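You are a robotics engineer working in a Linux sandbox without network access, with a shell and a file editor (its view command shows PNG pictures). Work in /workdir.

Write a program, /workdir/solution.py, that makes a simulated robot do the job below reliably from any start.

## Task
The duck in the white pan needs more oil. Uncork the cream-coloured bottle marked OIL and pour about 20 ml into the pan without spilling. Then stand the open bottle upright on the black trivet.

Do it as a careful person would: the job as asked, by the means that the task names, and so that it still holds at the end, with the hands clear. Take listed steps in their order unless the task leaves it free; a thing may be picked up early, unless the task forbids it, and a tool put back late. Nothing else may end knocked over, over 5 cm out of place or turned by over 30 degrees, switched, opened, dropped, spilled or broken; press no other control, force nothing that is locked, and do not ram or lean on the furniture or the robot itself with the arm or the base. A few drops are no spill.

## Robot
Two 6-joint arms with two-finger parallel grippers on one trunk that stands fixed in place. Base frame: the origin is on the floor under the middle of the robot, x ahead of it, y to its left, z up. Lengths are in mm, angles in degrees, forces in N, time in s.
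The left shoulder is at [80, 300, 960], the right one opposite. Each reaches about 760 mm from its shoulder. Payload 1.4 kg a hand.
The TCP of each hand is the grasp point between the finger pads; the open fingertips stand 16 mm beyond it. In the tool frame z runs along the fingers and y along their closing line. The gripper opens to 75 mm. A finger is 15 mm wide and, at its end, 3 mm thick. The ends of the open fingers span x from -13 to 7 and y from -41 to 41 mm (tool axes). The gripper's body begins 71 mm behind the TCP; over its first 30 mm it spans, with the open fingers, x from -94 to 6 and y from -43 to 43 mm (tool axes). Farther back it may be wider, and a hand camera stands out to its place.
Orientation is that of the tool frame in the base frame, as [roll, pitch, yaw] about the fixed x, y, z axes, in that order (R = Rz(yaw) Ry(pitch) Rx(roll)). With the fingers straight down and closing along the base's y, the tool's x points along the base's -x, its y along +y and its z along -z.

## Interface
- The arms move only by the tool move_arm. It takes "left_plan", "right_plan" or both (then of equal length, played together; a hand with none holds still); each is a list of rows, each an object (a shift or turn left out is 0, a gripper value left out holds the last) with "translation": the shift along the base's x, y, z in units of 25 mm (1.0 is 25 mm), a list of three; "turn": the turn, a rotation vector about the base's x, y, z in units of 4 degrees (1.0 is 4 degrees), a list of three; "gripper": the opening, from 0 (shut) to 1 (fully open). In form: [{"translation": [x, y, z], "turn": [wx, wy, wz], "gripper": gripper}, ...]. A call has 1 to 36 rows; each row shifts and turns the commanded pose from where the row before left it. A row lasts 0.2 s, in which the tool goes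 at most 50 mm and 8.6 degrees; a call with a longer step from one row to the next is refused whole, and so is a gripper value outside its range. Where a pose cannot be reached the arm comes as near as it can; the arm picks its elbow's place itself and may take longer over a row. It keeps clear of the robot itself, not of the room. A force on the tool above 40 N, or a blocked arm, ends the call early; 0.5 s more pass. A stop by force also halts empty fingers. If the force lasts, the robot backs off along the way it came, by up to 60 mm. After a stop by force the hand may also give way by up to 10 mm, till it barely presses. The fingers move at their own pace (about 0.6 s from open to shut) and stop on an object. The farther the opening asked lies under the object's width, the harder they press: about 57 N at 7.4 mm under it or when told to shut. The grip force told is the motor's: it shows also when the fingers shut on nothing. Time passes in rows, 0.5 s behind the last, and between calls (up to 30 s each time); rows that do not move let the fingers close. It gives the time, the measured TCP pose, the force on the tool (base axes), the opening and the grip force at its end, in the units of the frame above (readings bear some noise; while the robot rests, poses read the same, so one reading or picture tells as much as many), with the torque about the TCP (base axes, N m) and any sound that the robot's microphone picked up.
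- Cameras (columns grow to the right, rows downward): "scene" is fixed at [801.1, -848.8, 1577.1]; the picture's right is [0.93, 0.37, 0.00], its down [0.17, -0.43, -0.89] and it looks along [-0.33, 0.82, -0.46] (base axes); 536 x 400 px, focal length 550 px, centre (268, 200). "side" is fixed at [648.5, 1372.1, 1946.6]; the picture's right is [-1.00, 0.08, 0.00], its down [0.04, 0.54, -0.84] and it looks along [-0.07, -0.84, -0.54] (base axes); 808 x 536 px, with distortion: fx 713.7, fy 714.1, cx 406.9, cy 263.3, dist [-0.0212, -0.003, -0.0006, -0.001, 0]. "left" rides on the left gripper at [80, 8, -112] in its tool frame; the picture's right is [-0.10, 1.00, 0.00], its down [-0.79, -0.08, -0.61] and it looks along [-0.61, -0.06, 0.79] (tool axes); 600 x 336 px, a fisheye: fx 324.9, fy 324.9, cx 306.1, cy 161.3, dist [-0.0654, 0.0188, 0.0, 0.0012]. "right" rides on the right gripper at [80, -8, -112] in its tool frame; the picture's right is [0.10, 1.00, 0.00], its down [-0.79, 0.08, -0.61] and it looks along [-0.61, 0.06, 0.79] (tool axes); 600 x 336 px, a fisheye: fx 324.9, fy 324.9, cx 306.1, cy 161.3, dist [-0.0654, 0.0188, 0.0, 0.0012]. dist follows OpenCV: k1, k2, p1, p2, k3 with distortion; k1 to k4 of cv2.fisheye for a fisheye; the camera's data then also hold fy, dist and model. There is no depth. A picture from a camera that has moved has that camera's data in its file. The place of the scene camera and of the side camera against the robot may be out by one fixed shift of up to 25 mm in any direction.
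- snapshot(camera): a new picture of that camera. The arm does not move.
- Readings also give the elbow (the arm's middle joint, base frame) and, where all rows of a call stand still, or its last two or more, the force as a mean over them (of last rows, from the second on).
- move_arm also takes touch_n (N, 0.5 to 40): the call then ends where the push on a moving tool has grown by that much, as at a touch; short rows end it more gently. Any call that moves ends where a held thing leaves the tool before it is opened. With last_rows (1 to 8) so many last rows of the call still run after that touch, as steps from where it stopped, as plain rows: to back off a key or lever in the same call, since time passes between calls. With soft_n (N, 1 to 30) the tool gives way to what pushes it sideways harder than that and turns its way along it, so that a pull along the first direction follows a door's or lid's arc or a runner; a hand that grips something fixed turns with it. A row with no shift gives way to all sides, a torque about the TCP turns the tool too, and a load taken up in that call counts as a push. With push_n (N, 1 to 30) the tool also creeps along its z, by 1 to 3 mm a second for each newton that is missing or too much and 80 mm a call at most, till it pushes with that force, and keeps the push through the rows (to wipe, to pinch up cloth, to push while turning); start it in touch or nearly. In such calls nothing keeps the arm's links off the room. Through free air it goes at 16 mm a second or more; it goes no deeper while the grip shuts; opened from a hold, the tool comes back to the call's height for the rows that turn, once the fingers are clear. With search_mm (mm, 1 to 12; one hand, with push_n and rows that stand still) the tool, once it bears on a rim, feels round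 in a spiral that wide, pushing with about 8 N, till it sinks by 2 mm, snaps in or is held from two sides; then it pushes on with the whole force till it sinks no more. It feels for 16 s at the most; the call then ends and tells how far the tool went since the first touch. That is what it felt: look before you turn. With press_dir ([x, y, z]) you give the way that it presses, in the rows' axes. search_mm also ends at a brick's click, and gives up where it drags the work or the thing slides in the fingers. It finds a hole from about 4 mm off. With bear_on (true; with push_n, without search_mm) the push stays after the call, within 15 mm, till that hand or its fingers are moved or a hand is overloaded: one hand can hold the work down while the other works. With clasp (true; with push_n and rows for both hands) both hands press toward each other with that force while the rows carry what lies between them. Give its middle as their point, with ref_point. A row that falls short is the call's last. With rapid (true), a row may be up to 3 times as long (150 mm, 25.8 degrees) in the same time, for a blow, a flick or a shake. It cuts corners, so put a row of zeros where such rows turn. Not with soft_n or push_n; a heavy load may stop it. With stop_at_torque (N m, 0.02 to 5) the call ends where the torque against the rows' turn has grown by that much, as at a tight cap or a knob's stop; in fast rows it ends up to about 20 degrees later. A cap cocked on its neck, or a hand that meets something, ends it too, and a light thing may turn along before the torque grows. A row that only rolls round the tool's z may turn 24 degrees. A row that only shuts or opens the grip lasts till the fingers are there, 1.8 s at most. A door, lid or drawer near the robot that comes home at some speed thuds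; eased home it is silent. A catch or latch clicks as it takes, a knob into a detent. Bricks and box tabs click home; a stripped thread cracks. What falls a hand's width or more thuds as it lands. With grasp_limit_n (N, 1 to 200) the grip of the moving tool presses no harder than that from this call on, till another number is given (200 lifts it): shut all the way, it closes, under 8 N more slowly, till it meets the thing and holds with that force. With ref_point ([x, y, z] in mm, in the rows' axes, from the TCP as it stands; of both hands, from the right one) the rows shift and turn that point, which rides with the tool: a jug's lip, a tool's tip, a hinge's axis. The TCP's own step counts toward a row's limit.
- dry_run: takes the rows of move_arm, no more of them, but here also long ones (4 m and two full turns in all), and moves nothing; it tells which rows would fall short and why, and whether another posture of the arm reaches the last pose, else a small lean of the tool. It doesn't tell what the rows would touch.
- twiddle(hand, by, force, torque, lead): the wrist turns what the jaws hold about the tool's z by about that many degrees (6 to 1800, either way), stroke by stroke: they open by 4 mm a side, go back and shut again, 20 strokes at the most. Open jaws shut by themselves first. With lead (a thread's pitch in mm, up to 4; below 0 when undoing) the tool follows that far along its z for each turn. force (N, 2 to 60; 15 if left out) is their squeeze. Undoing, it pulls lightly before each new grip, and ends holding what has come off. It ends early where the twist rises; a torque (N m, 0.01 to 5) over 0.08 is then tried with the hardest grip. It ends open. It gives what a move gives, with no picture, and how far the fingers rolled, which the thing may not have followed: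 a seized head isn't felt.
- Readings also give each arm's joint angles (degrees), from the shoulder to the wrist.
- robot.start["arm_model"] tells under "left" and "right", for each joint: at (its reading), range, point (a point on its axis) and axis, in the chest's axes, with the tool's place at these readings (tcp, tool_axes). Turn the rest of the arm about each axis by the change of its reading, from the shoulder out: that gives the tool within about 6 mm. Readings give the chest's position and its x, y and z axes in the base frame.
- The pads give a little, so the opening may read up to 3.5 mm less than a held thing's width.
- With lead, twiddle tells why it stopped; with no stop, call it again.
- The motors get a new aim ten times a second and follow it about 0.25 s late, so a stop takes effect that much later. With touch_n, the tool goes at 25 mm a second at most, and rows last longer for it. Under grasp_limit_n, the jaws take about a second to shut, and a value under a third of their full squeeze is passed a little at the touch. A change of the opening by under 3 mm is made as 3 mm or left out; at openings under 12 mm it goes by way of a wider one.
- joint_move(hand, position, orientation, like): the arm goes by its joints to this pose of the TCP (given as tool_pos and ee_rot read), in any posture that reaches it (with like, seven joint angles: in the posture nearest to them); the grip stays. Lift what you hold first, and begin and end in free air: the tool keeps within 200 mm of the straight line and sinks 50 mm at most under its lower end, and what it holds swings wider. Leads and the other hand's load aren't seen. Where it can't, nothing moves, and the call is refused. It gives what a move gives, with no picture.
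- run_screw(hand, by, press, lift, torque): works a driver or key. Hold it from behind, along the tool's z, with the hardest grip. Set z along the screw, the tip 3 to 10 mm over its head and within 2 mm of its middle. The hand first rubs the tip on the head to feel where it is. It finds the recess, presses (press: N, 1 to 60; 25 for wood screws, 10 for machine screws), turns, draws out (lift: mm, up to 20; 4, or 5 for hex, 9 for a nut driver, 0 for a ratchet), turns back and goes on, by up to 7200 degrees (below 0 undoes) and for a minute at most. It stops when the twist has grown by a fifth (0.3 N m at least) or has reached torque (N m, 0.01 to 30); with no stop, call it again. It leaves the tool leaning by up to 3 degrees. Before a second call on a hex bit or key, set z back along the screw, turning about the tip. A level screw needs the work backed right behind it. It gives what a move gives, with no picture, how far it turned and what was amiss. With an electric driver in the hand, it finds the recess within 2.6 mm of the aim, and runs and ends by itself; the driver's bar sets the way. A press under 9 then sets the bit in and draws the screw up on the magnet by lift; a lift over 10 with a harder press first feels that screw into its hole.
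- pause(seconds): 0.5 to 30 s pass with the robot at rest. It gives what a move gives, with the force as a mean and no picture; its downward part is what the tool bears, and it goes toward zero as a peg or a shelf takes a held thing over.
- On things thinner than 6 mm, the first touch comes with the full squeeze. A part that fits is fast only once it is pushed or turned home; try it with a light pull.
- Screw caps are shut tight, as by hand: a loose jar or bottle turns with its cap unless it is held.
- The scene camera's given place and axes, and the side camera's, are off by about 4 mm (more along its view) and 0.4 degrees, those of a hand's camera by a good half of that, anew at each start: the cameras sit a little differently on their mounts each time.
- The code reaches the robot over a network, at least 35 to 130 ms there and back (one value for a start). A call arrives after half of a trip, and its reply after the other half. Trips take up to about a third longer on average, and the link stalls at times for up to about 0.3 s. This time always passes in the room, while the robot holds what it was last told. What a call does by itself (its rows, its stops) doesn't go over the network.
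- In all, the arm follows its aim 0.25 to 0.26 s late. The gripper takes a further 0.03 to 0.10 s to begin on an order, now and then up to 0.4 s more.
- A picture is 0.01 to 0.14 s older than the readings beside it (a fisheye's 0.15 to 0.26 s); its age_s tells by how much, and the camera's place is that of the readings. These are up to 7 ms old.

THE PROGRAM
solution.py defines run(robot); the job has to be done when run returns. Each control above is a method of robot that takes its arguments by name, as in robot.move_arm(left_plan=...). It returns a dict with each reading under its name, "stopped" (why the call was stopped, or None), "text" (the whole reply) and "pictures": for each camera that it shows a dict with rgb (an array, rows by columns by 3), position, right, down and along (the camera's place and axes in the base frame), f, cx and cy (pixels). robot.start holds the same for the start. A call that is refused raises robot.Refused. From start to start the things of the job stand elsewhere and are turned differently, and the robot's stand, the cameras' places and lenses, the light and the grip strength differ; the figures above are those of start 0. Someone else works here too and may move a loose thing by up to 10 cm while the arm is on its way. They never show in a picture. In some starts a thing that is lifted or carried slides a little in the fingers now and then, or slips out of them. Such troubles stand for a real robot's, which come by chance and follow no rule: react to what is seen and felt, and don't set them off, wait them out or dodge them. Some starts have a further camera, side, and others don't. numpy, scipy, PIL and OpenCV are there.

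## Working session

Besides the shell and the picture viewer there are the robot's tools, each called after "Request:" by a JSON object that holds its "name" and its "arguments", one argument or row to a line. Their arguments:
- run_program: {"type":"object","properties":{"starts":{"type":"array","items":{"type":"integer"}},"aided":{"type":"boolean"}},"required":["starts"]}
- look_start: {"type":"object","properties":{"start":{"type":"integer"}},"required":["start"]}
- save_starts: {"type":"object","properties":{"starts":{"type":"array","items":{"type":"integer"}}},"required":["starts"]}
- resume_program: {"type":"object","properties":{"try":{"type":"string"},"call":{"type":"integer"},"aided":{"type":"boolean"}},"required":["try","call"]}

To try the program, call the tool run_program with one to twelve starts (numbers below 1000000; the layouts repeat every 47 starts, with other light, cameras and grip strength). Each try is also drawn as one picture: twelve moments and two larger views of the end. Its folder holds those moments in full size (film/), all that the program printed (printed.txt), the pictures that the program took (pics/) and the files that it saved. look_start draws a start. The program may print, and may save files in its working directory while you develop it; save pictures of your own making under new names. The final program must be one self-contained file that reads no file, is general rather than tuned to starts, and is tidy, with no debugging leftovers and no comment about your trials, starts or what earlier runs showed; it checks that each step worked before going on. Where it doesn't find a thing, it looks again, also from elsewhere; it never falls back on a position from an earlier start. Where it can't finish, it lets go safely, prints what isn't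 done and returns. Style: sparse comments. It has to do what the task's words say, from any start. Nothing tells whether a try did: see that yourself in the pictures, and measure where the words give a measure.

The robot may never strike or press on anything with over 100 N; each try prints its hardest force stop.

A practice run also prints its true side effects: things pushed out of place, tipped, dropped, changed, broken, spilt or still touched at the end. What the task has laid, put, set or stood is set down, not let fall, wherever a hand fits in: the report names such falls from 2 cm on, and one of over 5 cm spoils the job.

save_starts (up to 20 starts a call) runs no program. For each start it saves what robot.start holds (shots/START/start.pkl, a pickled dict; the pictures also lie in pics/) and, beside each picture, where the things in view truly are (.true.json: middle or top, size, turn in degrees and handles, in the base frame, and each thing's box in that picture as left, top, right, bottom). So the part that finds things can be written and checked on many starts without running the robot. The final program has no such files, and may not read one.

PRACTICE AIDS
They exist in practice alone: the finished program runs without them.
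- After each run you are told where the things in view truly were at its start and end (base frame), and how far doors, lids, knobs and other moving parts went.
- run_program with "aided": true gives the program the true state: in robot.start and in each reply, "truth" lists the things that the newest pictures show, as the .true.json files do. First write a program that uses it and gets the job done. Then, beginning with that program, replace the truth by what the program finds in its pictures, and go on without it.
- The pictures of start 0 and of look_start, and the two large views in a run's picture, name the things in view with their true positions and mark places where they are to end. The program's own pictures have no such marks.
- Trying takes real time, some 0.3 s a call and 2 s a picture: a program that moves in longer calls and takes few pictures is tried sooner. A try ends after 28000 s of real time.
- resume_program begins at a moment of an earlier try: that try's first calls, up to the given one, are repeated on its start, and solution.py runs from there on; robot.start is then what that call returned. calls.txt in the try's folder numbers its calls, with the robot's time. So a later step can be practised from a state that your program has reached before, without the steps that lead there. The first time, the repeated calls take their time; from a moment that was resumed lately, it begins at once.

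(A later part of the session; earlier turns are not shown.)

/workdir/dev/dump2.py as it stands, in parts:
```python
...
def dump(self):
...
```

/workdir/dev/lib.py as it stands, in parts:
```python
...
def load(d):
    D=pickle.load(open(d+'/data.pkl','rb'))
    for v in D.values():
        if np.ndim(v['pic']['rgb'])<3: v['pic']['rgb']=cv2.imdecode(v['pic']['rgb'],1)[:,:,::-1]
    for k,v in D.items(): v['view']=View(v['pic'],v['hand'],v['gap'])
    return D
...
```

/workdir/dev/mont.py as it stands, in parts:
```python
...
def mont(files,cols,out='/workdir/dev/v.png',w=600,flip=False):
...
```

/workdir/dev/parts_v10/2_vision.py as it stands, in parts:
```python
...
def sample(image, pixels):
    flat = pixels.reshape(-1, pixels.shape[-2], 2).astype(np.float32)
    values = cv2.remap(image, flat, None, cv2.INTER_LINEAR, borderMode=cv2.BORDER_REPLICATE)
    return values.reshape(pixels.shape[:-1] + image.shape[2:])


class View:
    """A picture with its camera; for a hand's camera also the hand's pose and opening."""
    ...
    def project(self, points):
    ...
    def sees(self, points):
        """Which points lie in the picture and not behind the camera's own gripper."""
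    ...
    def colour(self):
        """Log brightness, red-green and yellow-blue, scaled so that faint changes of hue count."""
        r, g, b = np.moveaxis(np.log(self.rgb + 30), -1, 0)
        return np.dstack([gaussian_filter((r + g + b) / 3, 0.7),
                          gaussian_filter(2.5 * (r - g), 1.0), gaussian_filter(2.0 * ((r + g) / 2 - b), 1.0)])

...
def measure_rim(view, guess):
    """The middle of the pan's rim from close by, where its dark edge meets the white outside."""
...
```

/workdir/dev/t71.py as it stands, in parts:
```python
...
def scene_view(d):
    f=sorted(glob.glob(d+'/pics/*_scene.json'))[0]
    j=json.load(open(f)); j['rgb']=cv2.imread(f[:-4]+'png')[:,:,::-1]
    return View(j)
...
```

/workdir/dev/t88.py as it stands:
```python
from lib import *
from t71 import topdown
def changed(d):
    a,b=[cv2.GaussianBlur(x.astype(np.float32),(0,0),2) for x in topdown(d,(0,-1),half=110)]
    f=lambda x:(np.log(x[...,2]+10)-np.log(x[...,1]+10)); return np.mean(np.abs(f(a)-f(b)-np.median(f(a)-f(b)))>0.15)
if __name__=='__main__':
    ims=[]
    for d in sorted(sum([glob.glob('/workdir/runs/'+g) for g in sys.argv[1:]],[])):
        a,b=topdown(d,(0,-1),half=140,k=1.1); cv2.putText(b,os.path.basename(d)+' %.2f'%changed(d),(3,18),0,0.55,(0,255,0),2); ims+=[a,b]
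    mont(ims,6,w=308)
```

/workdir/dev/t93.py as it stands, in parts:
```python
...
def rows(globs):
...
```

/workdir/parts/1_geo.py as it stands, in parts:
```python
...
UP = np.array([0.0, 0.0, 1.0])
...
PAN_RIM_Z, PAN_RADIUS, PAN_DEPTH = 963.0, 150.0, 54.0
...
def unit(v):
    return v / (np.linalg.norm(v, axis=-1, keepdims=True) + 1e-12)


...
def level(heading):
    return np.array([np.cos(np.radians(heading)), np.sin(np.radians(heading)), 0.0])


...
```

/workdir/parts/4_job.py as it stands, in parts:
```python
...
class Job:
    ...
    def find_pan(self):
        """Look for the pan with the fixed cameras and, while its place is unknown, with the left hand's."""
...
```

```bash
cd /workdir; cat runs/104_start1090/printed.txt | head -60; ls runs/104_start1090/pics | head -80; sed -n 80,160p parts/1_geo.py
```

```text
000_left.json
000_left.png
000_right.json
000_right.png
000_scene.json
000_scene.png
000_side.json
000_side.png
003_scene.json
003_scene.png
004_side.json
004_side.png
006_right.json
006_right.png
009_right.json
009_right.png
012_right.json
012_right.png
017_right.json
017_right.png
019_right.json
019_right.png
032_left.json
032_left.png
036_left.json
036_left.png
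057_left.json
057_left.png
078_left.json
078_left.png
079_right.json
079_right.png
080_scene.json
080_scene.png
081_side.json
081_side.png
083_right.json
083_right.png
084_scene.json
084_scene.png
085_side.json
085_side.png
089_right.json
089_right.png
090_right.json
090_right.png
095_right.json
095_right.png
096_scene.json
096_scene.png
097_right.json
097_right.png
098_right.json
098_right.png
099_right.json
099_right.png
100_right.json
100_right.png
101_right.json
101_right.png
103_right.json
103_right.png
104_right.json
104_right.png
105_right.json
105_right.png
106_right.json
106_right.png
107_right.json
107_right.png
109_right.json
109_right.png
110_right.json
110_right.png
111_right.json
111_right.png
112_right.json
112_right.png
113_right.json
113_right.png
    return outer[0] + outer[1] @ inner[0], outer[1] @ inner[1]


def inverse(pose):
    return -pose[1].T @ pose[0], pose[1].T


def approach(bottle, heading, stage):
    """The hand's pose at a stage of its way to the bottle, square to the face that is nearest to heading."""
    return compose(bottle, hold(*stage, 90 * round(bearing(level(heading) @ bottle[1]) / 90)))


def difference(start, end):
    return end[0] - start[0], rotvec(end[1] @ start[1].T)


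def apart(a, b):
    return np.linalg.norm((a - b)[:2])


class Chain:
    """Kinematics of one arm."""

    JOINTS = [0, 1, 3, 4, 5, 6]
    STIFFNESS = np.array([80.0, 80.0, 80.0, 10.0, 10.0, 10.0])  # N m / rad

    def __init__(self, start, hand):
        model, chest = start["arm_model"][hand], np.array(start["chest position"])
        self.zero = np.array(model["at"])[self.JOINTS]
        self.limits = np.array(model["range"])[self.JOINTS]
        self.points = np.array(model["point"])[self.JOINTS] + chest
        self.axes = unit(np.array(model["axis"])[self.JOINTS])
        self.tool = (np.array(model["tcp"]) + chest,
                     Rotation.from_matrix(np.array(model["tool_axes"]).T).as_matrix())
        self.shoulder = self.points[0]

    def forward(self, q):
        """The tool pose and the Jacobian (shift rows, then turn rows, per radian)."""
        link, points, axes = (np.zeros(3), np.eye(3)), [], []
        for point, axis, angle in zip(self.points, self.axes, q - self.zero):
            points.append(link[0] + link[1] @ point)
            axes.append(link[1] @ axis)
            turn = rotation(axis * angle)
            link = compose(link, (point - turn @ point, turn))
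        tool = compose(link, self.tool)
        return tool, np.vstack([np.cross(axes, tool[0] - points).T, np.transpose(axes)])

    def solve(self, pose):
        """Joint angles for a pose, or None."""
        q, scale = np.array([0.0, 20, 110, 0, 90, 0]), np.array([1, 1, 1, 200, 200, 200.0])
        for _ in range(30):
            (p, axes), jacobian = self.forward(q)
            error = scale * np.r_[pose[0] - p, np.radians(rotvec(pose[1] @ axes.T))]
            if np.linalg.norm(error) < 0.5:
                return q
            jacobian = scale[:, None] * jacobian
            step = np.degrees(np.linalg.solve(jacobian.T @ jacobian + 25 * np.eye(6), jacobian.T @ error))
            q = np.clip(q + step * min(1, 20 / np.abs(step).max()), *self.limits.T)
        return None

    def margin(self, *poses):
        """Degrees left to the nearest joint limit, straight elbow or folded wrist; below 0 if out of reach."""
        least = 90.0
        for pose in poses:
            q = self.solve(pose)
            if q is None:
                return -1.0
            least = min(least, *(q - self.limits[:, 0]), *(self.limits[:, 1] - q), q[2] - 32, 80 - abs(q[4] - 90))
        return least

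    def strain(self, q, force):
        """As a function of n, the command with which the soft joints put out n times this force at the TCP."""
        give = np.degrees(self.forward(q)[1][:3].T @ force / 1000 / self.STIFFNESS)
        return lambda n: self.forward(q + n * give)[0]
```

```bash
cd /workdir/dev; cat t71.py; grep -n "class View" -A48 ../parts/2_vision.py; cat ../runs/104_start1090/pics/090_right.json; sed -n 86,98p ../runs/104_start1090/calls.txt | cut -c1-200
```

```text
from lib import *
def scene_view(d):
    f=sorted(glob.glob(d+'/pics/*_scene.json'))[0]
    j=json.load(open(f)); j['rgb']=cv2.imread(f[:-4]+'png')[:,:,::-1]
    return View(j)
def topdown(d,which,half=190,k=1.0,z=918):
    view=scene_view(d); P=find_pan(view)[1]; out=[]
    for w in which:
        im=cv2.imread(sorted(glob.glob(d+'/film/*.png'))[w]); off=(im.shape[1]-view.rgb.shape[1])//2
        s=np.arange(half,-half,-1/k); px=view.project(plane(s,s,z)+P*[1,1,0])+[off,0]
        out.append(cv2.remap(im,px.astype(np.float32),None,cv2.INTER_CUBIC))
    return out
if __name__=='__main__':
    ims=[]
    for d in sorted(sum([glob.glob('/workdir/runs/'+g) for g in sys.argv[1:]],[])):
        a,b=topdown(d,(0,-1)); cv2.putText(b,os.path.basename(d),(3,18),0,0.6,(0,255,0),2); ims+=[a,b]
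    mont(ims,6,w=320)
13:class View:
14-    """A picture with its camera; for a hand's camera also the hand's pose and opening."""
15-
16-    def __init__(self, picture, hand=None, gap=None):
17-        self.rgb = np.asarray(picture["rgb"], np.float32)[..., :3]
18-        self.eye = np.array(picture["position"], float)
19-        self.axes = Rotation.from_matrix([picture[key] for key in ("right", "down", "along")]).as_matrix()
20-        self.focal = np.array([picture["f"], picture.get("fy", picture["f"])])
21-        self.middle = np.array([picture["cx"], picture["cy"]])
22-        self.dist = picture.get("dist", [0.0] * 5)
23-        self.fisheye = picture.get("model") == "fisheye"
24-        self.hand, self.gap = hand, gap
25-
26-    def project(self, points):
27-        x, y, z = np.moveaxis((points - self.eye) @ self.axes.T, -1, 0)
28-        k = self.dist
29-        if self.fisheye:
30-            r = np.hypot(x, y) + 1e-9
31-            angle = np.arctan2(r, z)
32-            gain = angle * np.polyval([k[3], k[2], k[1], k[0], 1], angle ** 2) / r
33-        else:
34-            z = np.maximum(z, 1e-3)
35-            r2 = np.minimum((x * x + y * y) / z ** 2, 1.5)
36-            gain = np.polyval([k[4], k[1], k[0], 1], r2) / z
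37-        return np.stack([x * gain, y * gain], -1) * self.focal + self.middle
38-
39-    def sees(self, points):
40-        """Which points lie in the picture and not behind the camera's own gripper."""
41-        u, v = np.moveaxis(self.project(points), -1, 0)
42-        seen = (u > 2) & (v > 2) & (u < self.rgb.shape[1] - 3) & (v < self.rgb.shape[0] - 3)
43-        if self.hand is not None:
44-            eye, ray = (self.eye - self.hand[0]) @ self.hand[1], (points - self.eye) @ self.hand[1]
45-            length = np.linalg.norm(ray, axis=-1)
46-            for reach in range(78, 190, 6):
47-                x, y, z = np.moveaxis(eye + ray * (reach / length)[..., None], -1, 0)
48-                out = np.abs(y) - self.gap / 2
49-                finger = (z < 18) & (x > 0.93 * z - 30) & (out > 0) & (out < 9 - 0.25 * z)
50-                body = (z < -66) & (np.abs(y) < 55)
51-                seen &= ~((finger | body) & (x < 10) & (reach < length))
52-        return seen
53-
54-    @cached_property
55-    def colour(self):
56-        """Log brightness, red-green and yellow-blue, scaled so that faint changes of hue count."""
57-        r, g, b = np.moveaxis(np.log(self.rgb + 30), -1, 0)
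58-        return np.dstack([gaussian_filter((r + g + b) / 3, 0.7),
59-                          gaussian_filter(2.5 * (r - g), 1.0), gaussian_filter(2.0 * ((r + g) / 2 - b), 1.0)])
60-
61-    @cached_property
{"position": [621.3, -419.0, 1063.1], "right": [-0.2255, 0.1948, -0.9546], "down": [-0.543, 0.7885, 0.2892], "along": [0.809, 0.5834, -0.072], "f": 324.9, "cx": 306.1, "cy": 161.3, "fy": 324.9, "dist": [-0.0654, 0.0188, 0.0, 0.0012], "model": "fisheye", "age_s": 0.196}86 114.9 s snapshot
87 115.0 s snapshot
88 115.2 s snapshot
89 115.3 s snapshot
90 116.5 s move_arm
91 116.6 s snapshot
92 116.8 s snapshot
93 116.9 s snapshot
94 117.1 s snapshot
95 117.2 s snapshot
96 118.4 s move_arm
97 118.5 s snapshot
98 118.7 s snapshot
```

```bash
cd /workdir/dev; cat > t94.py <<'EOF'
from lib import *
from t71 import scene_view
def rimpic(d):
    F=sorted(glob.glob(d+'/pics/*_right.json')); N=[int(os.path.basename(f)[:3]) for f in F]
    J=[json.load(open(f)) for f in F]
    for i in range(len(F)-2):
        if abs(J[i]['right'][2])>0.85 and N[i+1]==N[i]+1 and N[i+2]>N[i+1]+2:
            j=J[i+1]; j['rgb']=cv2.imread(F[i+1][:-4]+'png')[:,:,::-1]; return j
def hand_of(j):
    A=Rotation.from_matrix([j[k] for k in ('right','down','along')]).as_matrix()
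    C=Rotation.from_matrix([[0.10,1,0],[-0.79,0.08,-0.61],[-0.61,0.06,0.79]]).as_matrix()
    R=A.T@C; return np.array(j['position'])-R@[80,-8,-112],R
if __name__=='__main__':
    ims=[]
    for d in sorted(sum([glob.glob('/workdir/runs/'+g) for g in sys.argv[1:]],[])):
        j=rimpic(d)
        if j is None: continue
        view=View(j,hand_of(j),45); P=find_pan(scene_view(d))[1]
        s,rim=measure_rim(view,P+12*UP)
        print(os.path.basename(d),P,'%.2f'%s,rim-P)
        im=view.rgb[:,:,::-1].astype(np.uint8).copy()
        for c,col in ((P+12*UP,(255,0,0)),(rim,(0,255,0))):
            for p in view.project(np.array([c+151.5*level(a) for a in range(0,360,5)])): cv2.circle(im,tuple(int(x) for x in p),1,col,-1)
        cv2.putText(im,os.path.basename(d)+' %.2f'%s,(3,18),0,0.6,(255,0,255),2); ims.append(im)
    mont(ims,3,w=600)
EOF
python t94.py '104*'
```

```text
104_start1085 [768.5  10.4 963. ] 0.62 [-6.  30.3 11.2]
104_start1088 [ 834.  -207.8  963. ] 0.54 [-28.4   1.1  22.4]
104_start1089 [769.   33.2 963. ] 0.51 [-3.5  9.6 12.9]
104_start1090 [ 788.3 -218.3  963. ] 0.47 [35.8  8.7  0.5]
104_start1096 [ 829.  -195.8  963. ] 0.54 [-14.3 -10.1  21.3]
104_start1100 [767.5 -14.  963. ] 0.63 [ 1.  6. 11.]
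104_start1106 [781.4 -12.  963. ] 0.58 [-14.    3.9  17.1]
104_start1109 [768.4 -16.6 963. ] 0.64 [ 1.  16.9 -0.1]
104_start1110 [750.9 -27.5 963. ] 0.63 [21.  17.4  4.6]
104_start1112 [ 830.8 -184.3  963. ] 0.57 [-16.6 -25.4  18.2]
104_start1121 [788.2 -12.9 963. ] 0.52 [-22.   5.  14.]
104_start1125 [762.4  34.  963. ] 0.57 [ 16.1 -18.2  13.4]
```

View /workdir/dev/v.png

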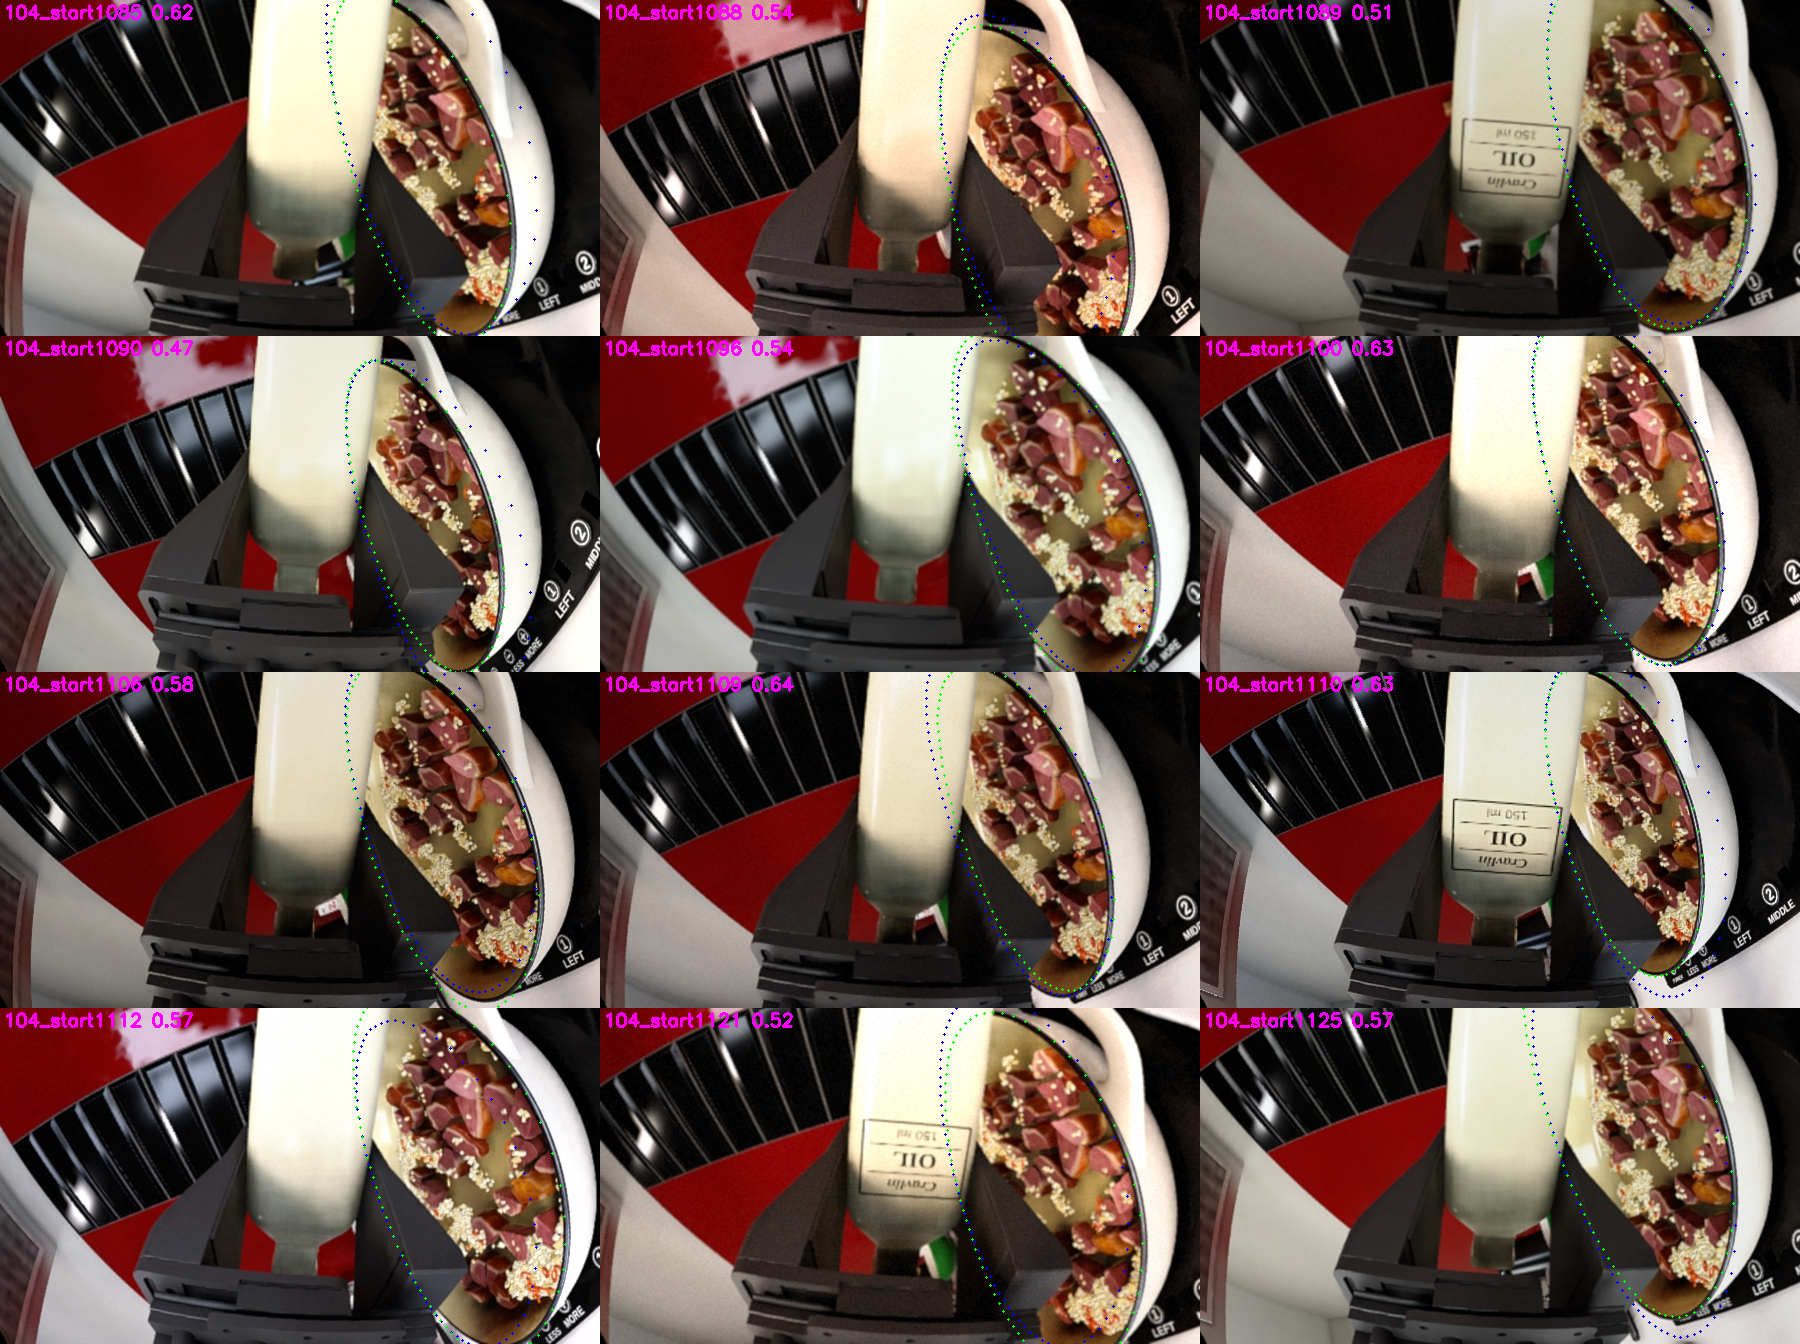

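```bash
cd /workdir/dev; cat > t95.py <<'EOF'
from lib import *
from t71 import scene_view
from t94 import rimpic,hand_of
import t93
out=[]
for d,P,lip,rel,off,gap,skew in t93.rows(['08*','09*','10*','8*','9*']):
    src=open(d+'/solution.py').read()
    if 'def measure_rim' not in src or not glob.glob(d+'/pics/*_scene.json'): continue
    j=rimpic(d)
    if j is None: continue
    ideal=P+off+rel-lip
    guess=None
    if os.path.exists(d+'/data.pkl'):
        D=pickle.load(open(d+'/data.pkl','rb')); C=[(v,c) for v in D.values() for c in v['calls'] if c[0]=='measure_rim']
        if C: v,c=C[-1]; guess=c[1][0]; j=v['pic']
    G=[find_pan(scene_view(d))[1]]
    out.append(dict(d=os.path.basename(d),j=j,P=P,ideal=ideal,live=P+off,guess=guess,scene=G[0],gap=gap))
    print(out[-1]['d'],'ideal',ideal-P,'live err',P+off-ideal,'guess err',None if guess is None else guess-ideal)
pickle.dump(out,open('rims.pkl','wb'))
EOF
python t95.py 2>&1 | tail -90
```

```text
103_start1026 ideal [-9.  -3.2 31.1] live err [  6.4   9.9 -11. ] guess err None
103_start1027 ideal [-5.1  0.1 16.4] live err [ 4.7  6.7 -4.6] guess err None
103_start1031 ideal [10.3 -6.9 -1.4] live err [ 4.8  6.4 -7.5] guess err None
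103_start1033 ideal [ 8.9 -3.2 -5.2] live err [ -1.2 -11.4   4.1] guess err None
103_start1036 ideal [-0.1  1.2  5.4] live err [-1.9 -6.3  5.3] guess err None
103_start1038 ideal [-0.2  0.4  8. ] live err [-2.  -3.3  6.2] guess err None
103_start1039 ideal [-3.2 -9.8 16.9] live err [  9.3 -14.7   5.4] guess err None
103_start1040 ideal [-8.4  3.2 19.7] live err [ 2.2  3.3 -0.9] guess err None
103_start1041 ideal [-6.9  6.5 16.3] live err [-2.9 -3.3  7.9] guess err None
103_start1042 ideal [-4.8 -5.6 17.5] live err [ 1.4 10.8 -6.5] guess err None
103_start1043 ideal [ 2.8 -0.7  3.1] live err [ 0.1  4.4 -3.6] guess err None
103_start1044 ideal [-12.8  -0.3  31.8] live err [ 1.8  7.  -1.4] guess err None
104_start1085 ideal [ 1.1 -1.2 10.1] live err [-3.9  1.3  1.3] guess err None
104_start1088 ideal [-8.7  7.4 15.2] live err [-7.9 -4.7 11.7] guess err None
104_start1089 ideal [-4.4 -3.2 14.7] live err [1.7 5.  0.9] guess err None
104_start1090 ideal [ 1.  -6.8  4.5] live err [-18.6 -31.1  24.6] guess err None
104_start1096 ideal [-10.8   1.5  21.9] live err [ 8.1  3.  -0. ] guess err None
104_start1100 ideal [-2.   1.1 10.2] live err [-0.6 -3.1  4.2] guess err None
104_start1106 ideal [-6.5  2.2 18.4] live err [ 5.8  2.3 -2.4] guess err None
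104_start1109 ideal [ 0.3 -1.8  6.9] live err [-0.1  9.7 -7.1] guess err None
104_start1110 ideal [2.1 1.4 1.8] live err [ 2.1 -5.5  3.5] guess err None
104_start1112 ideal [-8.2  2.4 16.4] live err [ 4.5 -0.1  3.9] guess err None
104_start1121 ideal [-4.8  1.4 15.8] live err [ 4.9  5.  -1.6] guess err None
104_start1125 ideal [ 9.6 -6.1 -3.3] live err [ -1.8 -22.7  19.5] guess err None
```

```bash
cd /workdir/dev; ls ../runs | sed 's/_start.*//' | sort -n | uniq | tail -20 | tr '\n' ' '; cat > t96.py <<'EOF'
from lib import *
from t94 import hand_of
R=pickle.load(open('rims.pkl','rb'))
def est(view,guess,stages=((5,11,1.5),(2,10,0.6)),lim=0.3,prior=0,frac=0.95,z0=None):
    spokes = np.array([level(angle) for angle in range(0, 360, 3)])
    spokes = spokes[spokes @ unit(view.eye - guess) > lim]
    for step, count, width in stages:
        places = guess + step * np.array(list(product(range(-count, count + 1), repeat=3)))
        points = places[:, None] + (PAN_RADIUS + 1.5) * spokes
        edge, wall = (sample(view.colour[..., 0], view.project(points + out * (spokes - UP))) for out in (-width, width))
        seen = view.sees(points)
        score = (np.tanh(wall - edge) * seen).sum(-1) / np.maximum(seen.sum(-1), 20)
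        weights = np.maximum(score - frac * score.max(), 1e-9)
        guess = weights @ places / weights.sum()
    return score.max(), guess
def one(a):
    r,kw=a; view=View(r['j'],hand_of(r['j']),r['gap']); rng=np.random.default_rng(1); E=[]
    for i in range(4):
        g=r['ideal']+rng.normal(0,[15,15,10]); s,p=est(view,g,**kw); E.append(np.r_[p-r['ideal'],s])
    return np.array(E)
if __name__=='__main__':
    from multiprocessing import Pool
    for kw in [dict(),dict(lim=0.0),dict(lim=-0.2),dict(lim=0.15),dict(stages=((5,11,1.5),(2,10,0.6),(2,10,0.6))),dict(frac=0.9),dict(frac=0.85)]:
        with Pool(2) as p: E=np.array(p.map(one,[(r,kw) for r in R]))
        n=np.linalg.norm(E[...,:3],axis=-1)
        print(kw,'mean',E[...,:3].mean((0,1)),'rms %.1f'%np.sqrt((n**2).mean()),'p90 %.1f max %.1f'%(np.percentile(n,90),n.max()),'score min %.2f'%E[...,3].min(),[ (r['d'][-4:],int(x)) for r,x in zip(R,n.max(1)) if x>20],flush=True)
EOF
time python t96.py
```

```text
085 086 087 088 089 090 091 092 093 094 095 096 097 098 099 100 101 102 103 104 {} mean [-0.6 -1.5  1.6] rms 16.6 p90 25.0 max 68.5 score min 0.16 [('1039', 31), ('1043', 35), ('1044', 68), ('1089', 63), ('1090', 47), ('1125', 30)]
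{'lim': 0.0} mean [-1.7 -4.1  3.4] rms 19.8 p90 27.8 max 96.0 score min 0.34 [('1031', 26), ('1039', 32), ('1043', 63), ('1044', 96), ('1089', 34), ('1090', 42), ('1125', 30)]
{'lim': -0.2} mean [-1.4 -2.4  2.2] rms 19.7 p90 27.0 max 96.1 score min 0.31 [('1039', 46), ('1043', 67), ('1044', 96), ('1089', 31), ('1125', 30)]
{'lim': 0.15} mean [-1.9 -4.   3.4] rms 20.4 p90 28.6 max 96.2 score min 0.34 [('1039', 31), ('1043', 55), ('1044', 96), ('1089', 62), ('1090', 59), ('1125', 30)]
{'stages': ((5, 11, 1.5), (2, 10, 0.6), (2, 10, 0.6))} mean [-0.6 -1.5  1.2] rms 17.4 p90 24.7 max 94.9 score min 0.33 [('1039', 31), ('1043', 35), ('1044', 94), ('1089', 56), ('1090', 47), ('1125', 30)]
{'frac': 0.9} mean [-1.2 -2.   2.1] rms 15.4 p90 24.8 max 67.5 score min 0.16 [('1039', 27), ('1041', 22), ('1043', 40), ('1044', 67), ('1089', 29), ('1090', 49), ('1125', 26)]
{'frac': 0.85} mean [-1. -2.  3.] rms 13.0 p90 22.7 max 45.3 score min 0.40 [('1039', 28), ('1041', 22), ('1043', 36), ('1090', 45), ('1125', 24)]
real	4m29.719s
user	8m4.721s
sys	0m41.303s
```

```bash
cd /workdir; sed -n 1,12p parts/2_vision.py; sed -n 60,320p parts/2_vision.py
```

```text
# ---------------------------------------------------------------- pictures

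def ramp(x, low, high):
    return np.clip((x - low) / (high - low), 0, 1)


def sample(image, pixels):
    flat = pixels.reshape(-1, pixels.shape[-2], 2).astype(np.float32)
    values = cv2.remap(image, flat, None, cv2.INTER_LINEAR, borderMode=cv2.BORDER_REPLICATE)
    return values.reshape(pixels.shape[:-1] + image.shape[2:])



    @cached_property
    def tensor(self):
        dv, du = np.gradient(self.colour, axis=(0, 1))
        return np.dstack([(du * du).sum(-1), (dv * dv).sum(-1), (du * dv).sum(-1)])

    def edge(self, pixels, normals):
        """The strength of edges across the normals, less that of edges along them."""
        uu, vv, uv = np.moveaxis(sample(self.tensor, pixels), -1, 0)
        nu, nv = np.moveaxis(normals, -1, 0)
        return np.sqrt(np.maximum((uu - vv) * (nu * nu - nv * nv) + 4 * uv * nu * nv - 0.4 * (uu + vv), 0))

    @cached_property
    def woodiness(self):
        white = np.percentile(self.rgb[::4, ::4], 92, axis=(0, 1)).astype(np.float32) + 1
        r, g, b = np.moveaxis(gaussian_filter(self.rgb * white.mean() / white, (0.6, 0.6, 0)), -1, 0)
        hue = (g - b) / np.maximum(r - b, 1)
        return ramp((r - b) / (r + 10), 0.2, 0.5) * ramp(hue, 0.18, 0.33) * ramp(hue, 0.8, 0.65)


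# The inner and the outer edge of a finger as its camera sees them (tool axes, y from the pad).
FINGER = {-1: [(-4.4, 0, 14), (-12.6, 0, 6), (-25.8, 0, -13), (-38.3, 0, -33)],
          1: [(6, 3.6, 10), (6, 7.9, -13), (6, 14.4, -28), (6, 21.8, -46), (6, 25, -55)]}


def mount_error(view):
    """How far a hand's camera sits from its given place (tool axes), judged by the outline of the dark fingers."""
    edges = np.vstack([np.linspace((*a, outward), (*b, outward), 8)
                       for outward, line in FINGER.items() for a, b in zip(line, line[1:])]) + [0, view.gap / 2, 0, 0]
    edges = np.vstack([edges, edges * [1, -1, 1, -1]])
    best = np.zeros(3)
    for step, count in ((1.6, 8), (0.4, 5)):
        shifts = best + step * np.array(list(product(range(-count, count + 1), repeat=3)))
        points = view.hand[0] + (edges[:, :3] - shifts[:, None]) @ view.hand[1].T
        outside, inside = (sample(view.colour[..., 0], view.project(points + side * edges[:, 3:] * view.hand[1][:, 1]))
                           for side in (step, -step))
        score = np.tanh(2 * (outside - inside)).mean(-1)
        best = shifts[score.argmax()]
    return best if score.max() > 0.3 else np.zeros(3)


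# ---------------------------------------------------------------- the bottle and its cork

def surface(profile, aspect=1.0, power=2.0):
    """Points and normals of a body whose superelliptic section follows a (radius, height) profile."""
    profile = np.array(profile, float)
    rings = np.vstack([np.linspace(a, b, int(np.linalg.norm(b - a) / 3) + 1, endpoint=False)
                       for a, b in zip(profile, profile[1:])] + [profile[-1]])
    angles = np.linspace(0, 2 * np.pi, 48, endpoint=False)
    section = np.column_stack([np.cos(angles), np.sin(angles), 0 * angles])
    section = section / (np.abs(section) ** power).sum(1, keepdims=True) ** (1 / power) * [1, aspect, 0]
    points = rings[:, :1, None] * section + rings[:, 1:, None] * UP
    return points, unit(np.cross(np.roll(points, -1, 1) - np.roll(points, 1, 1), np.gradient(points, axis=0)))


PROFILE = [(20, 0), (22.5, 0.3), (24, 1.5), (24.5, 4), (24.5, 106), (23.7, 112), (20.8, 118), (11.3, 131),
           (11.2, 146), (12.5, 148), (12.5, 151), (12, 151.8), (10.5, 152)]
BOTTLE = [surface(PROFILE, 43 / 49, 5.4)]
SHOULDER = [surface([(24.5, 95)] + PROFILE[4:], 43 / 49, 5.4)]
CORKED = [surface(PROFILE[:-2], 43 / 49, 5.4),
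          surface([(11, 153.9), (12.2, 154), (12.7, 155), (13.5, 166), (12.9, 168), (11.5, 169), (9, 169.2)])]


def outline(shapes, pose, view):
    """The visible points of the shapes' silhouette, their pixels and the normals in the picture."""
    eye, found = (view.eye - pose[0]) @ pose[1], []
    for points, normals in shapes:
        both = np.concatenate([points, normals], -1)
        facing = ((points - eye) * normals).sum(-1)
        for a, b, fa, fb in ((both, np.roll(both, 1, 1), facing, np.roll(facing, 1, 1)),
                             (both[1:], both[:-1], facing[1:], facing[:-1])):
            cut = fa * fb < 0
            found.append(a[cut] + (b[cut] - a[cut]) * (fa[cut] / (fa[cut] - fb[cut]))[:, None])
    found = np.vstack(found)
    points, normals = pose[0] + found[:, :3] @ pose[1].T, found[:, 3:] @ pose[1].T
    seen = view.sees(points)
    points, normals = points[seen], normals[seen]
    pixels = view.project(points)
    cell = 1.5 * view.focal[0] / np.linalg.norm(pose[0] + 100 * pose[1][:, 2] - view.eye)
    _, kept = np.unique((pixels // cell) @ [1, 4096], return_index=True)
    return points[kept], pixels[kept], unit(view.project(points[kept] + normals[kept]) - pixels[kept])


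def support(shapes, pose, view):
    """How well the picture's edges bear out the silhouette, from 0 to 1."""
    _, pixels, normals = outline(shapes, pose, view)
    if len(pixels) < 20:
        return 0.0
    before, on, beyond = view.edge(pixels + np.array([-1.5, 0, 1.5])[:, None, None] * normals, normals)
    beside = np.maximum(before, beyond)
    return float(np.mean(on / (0.015 + np.maximum(on, beside)) * ramp(on / (1e-6 + beside), 0.6, 1.3)))


def fit(shapes, pose, view, spread, widths=(4, 3, 2, 1.5, 1, 1), prior=None):
    """Draw the silhouette onto the edges. spread: how far shift (mm) and turn (degrees) may be off the prior."""
    prior = prior or pose
    stiffness = 4 / np.square(spread)
    for width in widths:
        points, pixels, normals = outline(shapes, pose, view)
        if len(pixels) < 20:
            break
        offsets = np.linspace(-2.5, 2.5, 21) * max(width, 1.2)
        strength = view.edge(pixels[:, None] + offsets[:, None] * normals[:, None], normals[:, None])
        near = np.exp(-0.5 * (offsets / (1.5 * width)) ** 2)
        likely = strength ** 2 * (strength / (0.01 + maximum_filter(strength, (1, 7)))) ** 2 / (strength + 0.03) ** 1.5 * near
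        total = likely.sum(1) + 1e-9
        wanted = likely @ offsets / total
        weight = total / (total + 0.1) / (1 + (wanted / width) ** 2)
        pivot = pose[0] + 100 * pose[1][:, 2]
        motions = [axis + 0 * points for axis in pose[1].T] + [np.radians(np.cross(axis, points - pivot)) for axis in pose[1].T]
        jacobian = ((view.project(points + np.array(motions)) - pixels) * normals).sum(-1)
        off = np.r_[(prior[0] + 100 * prior[1][:, 2] - pivot) @ pose[1], rotvec(pose[1].T @ prior[1])]
        step = np.linalg.solve((jacobian * weight) @ jacobian.T + np.diag(stiffness),
                               jacobian @ (weight * wanted) + stiffness * off)
        axes = pose[1] @ rotation(step[3:])
        pose = pivot + pose[1] @ step[:3] - 100 * axes[:, 2], axes
    return pose


def cork_candidates(view, places, count):
    """The places of a grid at which the picture shows a cork-sized spot of wood."""
    pixels = view.project(places)
    scale = view.focal[0] / np.linalg.norm(places - view.eye, axis=-1)[..., None]
    sums = cv2.integral(view.woodiness, sdepth=cv2.CV_32F)

    def total(half):
        return sum(du * dv * sample(sums, pixels + 0.5 + half * scale * [du, dv]) for du in (-1, 1) for dv in (-1, 1))

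    score = (total(8) / 256 - (total(26) - total(17)) / 1548) / scale[..., 0] ** 2 * view.sees(places)
    peaks = (score == maximum_filter(score, 9)) & (score > max(0.15, 0.5 * score.max()))
    return places[peaks][np.argsort(-score[peaks])[:count]]


def grid(origin, first, second):
    return origin + first[:, None] + second[None]


def plane(xs, ys, z):
    return grid(z * UP, np.outer(xs, [1, 0, 0]), np.outer(ys, [0, 1, 0]))


def cork_of(pose):
    return pose[0] + CORK_HEIGHT * pose[1][:, 2]


def best_fit(shapes, starts, view, spread):
    """The support and the pose of the best fit from any of the starting poses."""
    def ranked(pairs, widths):
        poses = [(fit(shapes, pose, view, spread, widths, start), start) for pose, start in pairs]
        return sorted(((support(shapes, pose, view), pose, start) for pose, start in poses), key=lambda r: -r[0])

    rough = ranked([(start, start) for start in starts], (3, 2, 1.5))
    fine = ranked([(pose, start) for _, pose, start in rough[:6]], (2, 1.5, 1, 1, 1))
    return fine[0][:2] if fine else (0.0, None)


def bottle_starts(view, corks, axes, yaws=(0,), ranges=(1,), leans=(0,)):
    for cork, yaw, scale, tip in product(corks, yaws, ranges, leans):
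        turned = rotation(tip * view.axes[2]) @ axes @ rotation(yaw * UP)
        yield view.eye + scale * (cork - view.eye) - CORK_HEIGHT * turned[:, 2], turned


def search_bottle(view):
    """Look for the corked bottle all over the front of the counter."""
    corks = cork_candidates(view, plane(np.arange(300, 720, 4), np.arange(-480, 400, 4), COUNTER_Z + CORK_HEIGHT), 4)
    if view.hand is None:
        return best_fit(CORKED, bottle_starts(view, corks, np.eye(3), range(0, 180, 30)), view, [10, 10, 4, 1, 1, 20])
    starts = bottle_starts(view, corks[:3], np.eye(3), range(0, 180, 30), (0.8, 0.9, 1, 1.1, 1.22))
    return best_fit(CORKED, starts, view, [25, 25, 25, 4, 4, 20])


def across(view, reach, step):
    steps = np.arange(-reach, reach + step / 2, step)
    return grid(0, np.outer(steps, view.axes[0]), np.outer(steps, view.axes[1]))


def snapped(view, shapes, starts, reach, count):
    """The starting poses, shifted across the view to where their silhouettes meet most edges."""
    for place, axes in starts:
        shifts = across(view, reach, 2 * np.linalg.norm(place + 100 * axes[:, 2] - view.eye) / view.focal[0])
        points, _, normals = outline(shapes, (place, axes), view)
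        if len(points) > 20:
            strength = view.edge(view.project(points[::3] + shifts[..., None, :]), normals[::3])
            score = (strength / (strength + 0.03)).mean(-1)
            peaks = score == maximum_filter(score, 5)
            yield from ((place + shift, axes) for shift in shifts[peaks][np.argsort(-score[peaks])[:count]])


def measure_corked(view, guess, reach, yaws=(0,), twist=1):
    """Fit the corked bottle within reach of where it is expected; it may lean otherwise than expected."""
    corks = cork_candidates(view, cork_of(guess) + across(view, reach, 2), 2)
    starts = bottle_starts(view, corks, guess[1], yaws, (0.8, 0.87, 0.94, 1, 1.07, 1.15), (-8, -4, 0, 4, 8))
    return best_fit(CORKED, snapped(view, CORKED, starts, 6, 1), view, [25, 25, 25, 3, 3, twist])


def measure_close(view, shapes, guess):
    """Fit shapes that are nearly where they are expected."""
    starts = bottle_starts(view, [cork_of(guess)], guess[1], (0,), (0.9, 0.95, 1, 1.05, 1.1), (-2, 0, 2))
    return best_fit(shapes, snapped(view, shapes, starts, 14, 2), view, [10, 10, 10, 0.5, 0.5, 0.5])


def measure_open(view, guess):
    starts = bottle_starts(view, [cork_of(guess)], guess[1], (0,), (0.9, 1, 1.1), (-6, 0, 6))
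    return best_fit(BOTTLE, snapped(view, BOTTLE, starts, 55, 2), view, [25, 25, 25, 4, 4, 6])


def measure_held(view, guess):
    """The bottle in the hand whose camera took the picture; it may have slid down or swivelled between the pads."""
    fits = []
    for slide, swivel in product(range(0, 29, 7), (0, -6, 6)):
        slid = compose(guess, (-slide * UP, np.eye(3)))
        start, prior = (compose((view.hand[0], view.hand[1] @ rotation([0, turn, 0])), slid) for turn in (swivel, 0))
        pose = fit(BOTTLE, start, view, [4, 4, 6, 3, 3, 2], (3, 2, 1.5, 1.5, 1, 1), prior)
        held = compose(inverse(view.hand), pose)
        doubt = ((inverse(held)[0][2] - inverse(guess)[0][2]) / 58) ** 2  # the neck's base can pass for the lip
        fits.append(((support(BOTTLE, pose, view) + support(SHOULDER, pose, view)) / 2 - doubt, held))
    return max(fits, key=lambda found: found[0])


# ---------------------------------------------------------------- the trivet and the pan

def find_disc(view, feature, radius, skirt, places):
    """The score (0 to 1) and the middle of the level disc that the feature fills best, among the places."""
    spokes = np.array([level(angle) for angle in range(0, 360, 10)])
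    scores = []
    for chunk in np.array_split(places, len(places) // 2000 + 1):
        middle = chunk[:, None]
        hem = np.clip(2 * (unit((view.eye - middle) * [1, 1, 0]) * spokes).sum(-1, keepdims=True), 0, 1) * skirt * UP
        contrast = sum(np.clip(sample(feature, view.project(middle + (1 - band) * radius * spokes))
                               - sample(feature, view.project(middle + (1 + band) * radius * spokes - hem)), -0.5, 1)
                       for band in (0.05, 0.14)) / 2
        seen = view.sees(middle + radius * spokes)
        scores.append((contrast * seen).sum(1) / np.maximum(seen.sum(1), 0.6 * len(spokes)))
    scores = np.concatenate(scores)
    weights = np.maximum(scores - scores.max() + 0.03, 0) * (np.linalg.norm(places - places[scores.argmax()], axis=1) < 40)
    return scores.max(), weights @ places / weights.sum()


def find_round(view, feature, radius, skirt, region):
    """A hand's camera is placed less surely, so there the distance is judged by the size."""
    places = region.reshape(-1, 3)
    scales = [1] if view.hand is None else [0.8, 0.9, 1, 1.12, 1.25]
    _, middle = find_disc(view, feature, radius, skirt, np.vstack([view.eye + s * (places - view.eye) for s in scales]))
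    steps = np.arange(-15, 16, 3.0)
    places = (middle + plane(steps, steps, 0)).reshape(-1, 3)
    scales = [1] if view.hand is None else np.linspace(0.9, 1.1, 11)
    return find_disc(view, feature, radius, skirt, np.vstack([view.eye + s * (places - view.eye) for s in scales]))


def find_trivet(view, near=None):
    darkness, steps = -gaussian_filter(view.colour[..., 0], 0.7) / 0.8, np.arange(-130, 131, 10)
    anywhere = plane(np.arange(330, 660, 10), np.arange(-400, 500, 10), TRIVET_Z)
    return find_round(view, darkness, TRIVET_RADIUS, 14, anywhere if near is None else near + plane(steps, steps, 0))


def find_pan(view):
    r, g, b = np.moveaxis(gaussian_filter(view.rgb, (1, 1, 0)), -1, 0)
    creaminess = (np.minimum(r, g) - b) / (np.maximum(r, g) + 60) / 0.1
    return find_round(view, creaminess, PAN_RADIUS, 0, plane(np.arange(600, 1000, 12), np.arange(-450, 300, 12), PAN_RIM_Z))
```

```bash
cd /workdir/dev; cat > t97.py <<'EOF'
from t96 import *
ims=[]
for r in R:
    if r['d'][-4:] not in ('1039','1043','1044','1089','1090','1125'): continue
    view=View(r['j'],hand_of(r['j']),r['gap']); E=one((r,{})); i=np.linalg.norm(E[:,:3],axis=1).argmax()
    print(r['d'],E[:,:3].round().tolist(),(E[:,3]*100).round(), 'ray',unit(view.eye-r['ideal'])*10)
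    im=cv2.resize(view.rgb[:,300:,::-1].astype(np.uint8),None,fx=2,fy=2,interpolation=cv2.INTER_CUBIC)
    for c,col in ((r['ideal'],(255,0,0)),(r['ideal']+E[i,:3],(0,255,0))):
        pts=np.array([c+151.5*level(a) for a in range(0,360,3)]); pts=pts[view.sees(pts)]
        for p in (view.project(pts)-[300,0]+0.25)*2: cv2.circle(im,tuple(int(round(x)) for x in p),1,col,-1)
    cv2.putText(im,r['d'],(3,18),0,0.6,(255,0,255),2); ims.append(im)
mont(ims,3,w=600)
EOF
python t97.py
```

```text
103_start1039 [[12.0, -20.0, 9.0], [11.0, -26.0, 13.0], [12.0, -20.0, 10.0], [15.0, 8.0, -7.0]] [50. 51. 51. 41.] ray [-5.  -8.2  2.7]
103_start1043 [[4.0, 5.0, -2.0], [-18.0, -21.0, 23.0], [-17.0, -15.0, 19.0], [4.0, 5.0, -3.0]] [47. 43. 42. 47.] ray [-6.8 -6.7  3.1]
103_start1044 [[1.0, 8.0, -0.0], [-47.0, -27.0, -42.0], [2.0, 8.0, -1.0], [6.0, 10.0, -4.0]] [44. 16. 44. 45.] ray [-4.5 -8.4  3.1]
104_start1089 [[-2.0, 5.0, -1.0], [-2.0, 4.0, 1.0], [27.0, 36.0, -45.0], [-1.0, 7.0, -2.0]] [49. 54. 34. 53.] ray [-4.3 -8.1  4. ]
104_start1090 [[-18.0, -34.0, 28.0], [7.0, 10.0, -8.0], [5.0, 9.0, -6.0], [6.0, 9.0, -7.0]] [43. 50. 51. 51.] ray [-6.7 -6.7  3.2]
104_start1125 [[-2.0, -22.0, 20.0], [-2.0, -21.0, 19.0], [-1.0, -18.0, 16.0], [-1.0, -19.0, 17.0]] [58. 60. 59. 58.] ray [-4.9 -8.   3.5]
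```

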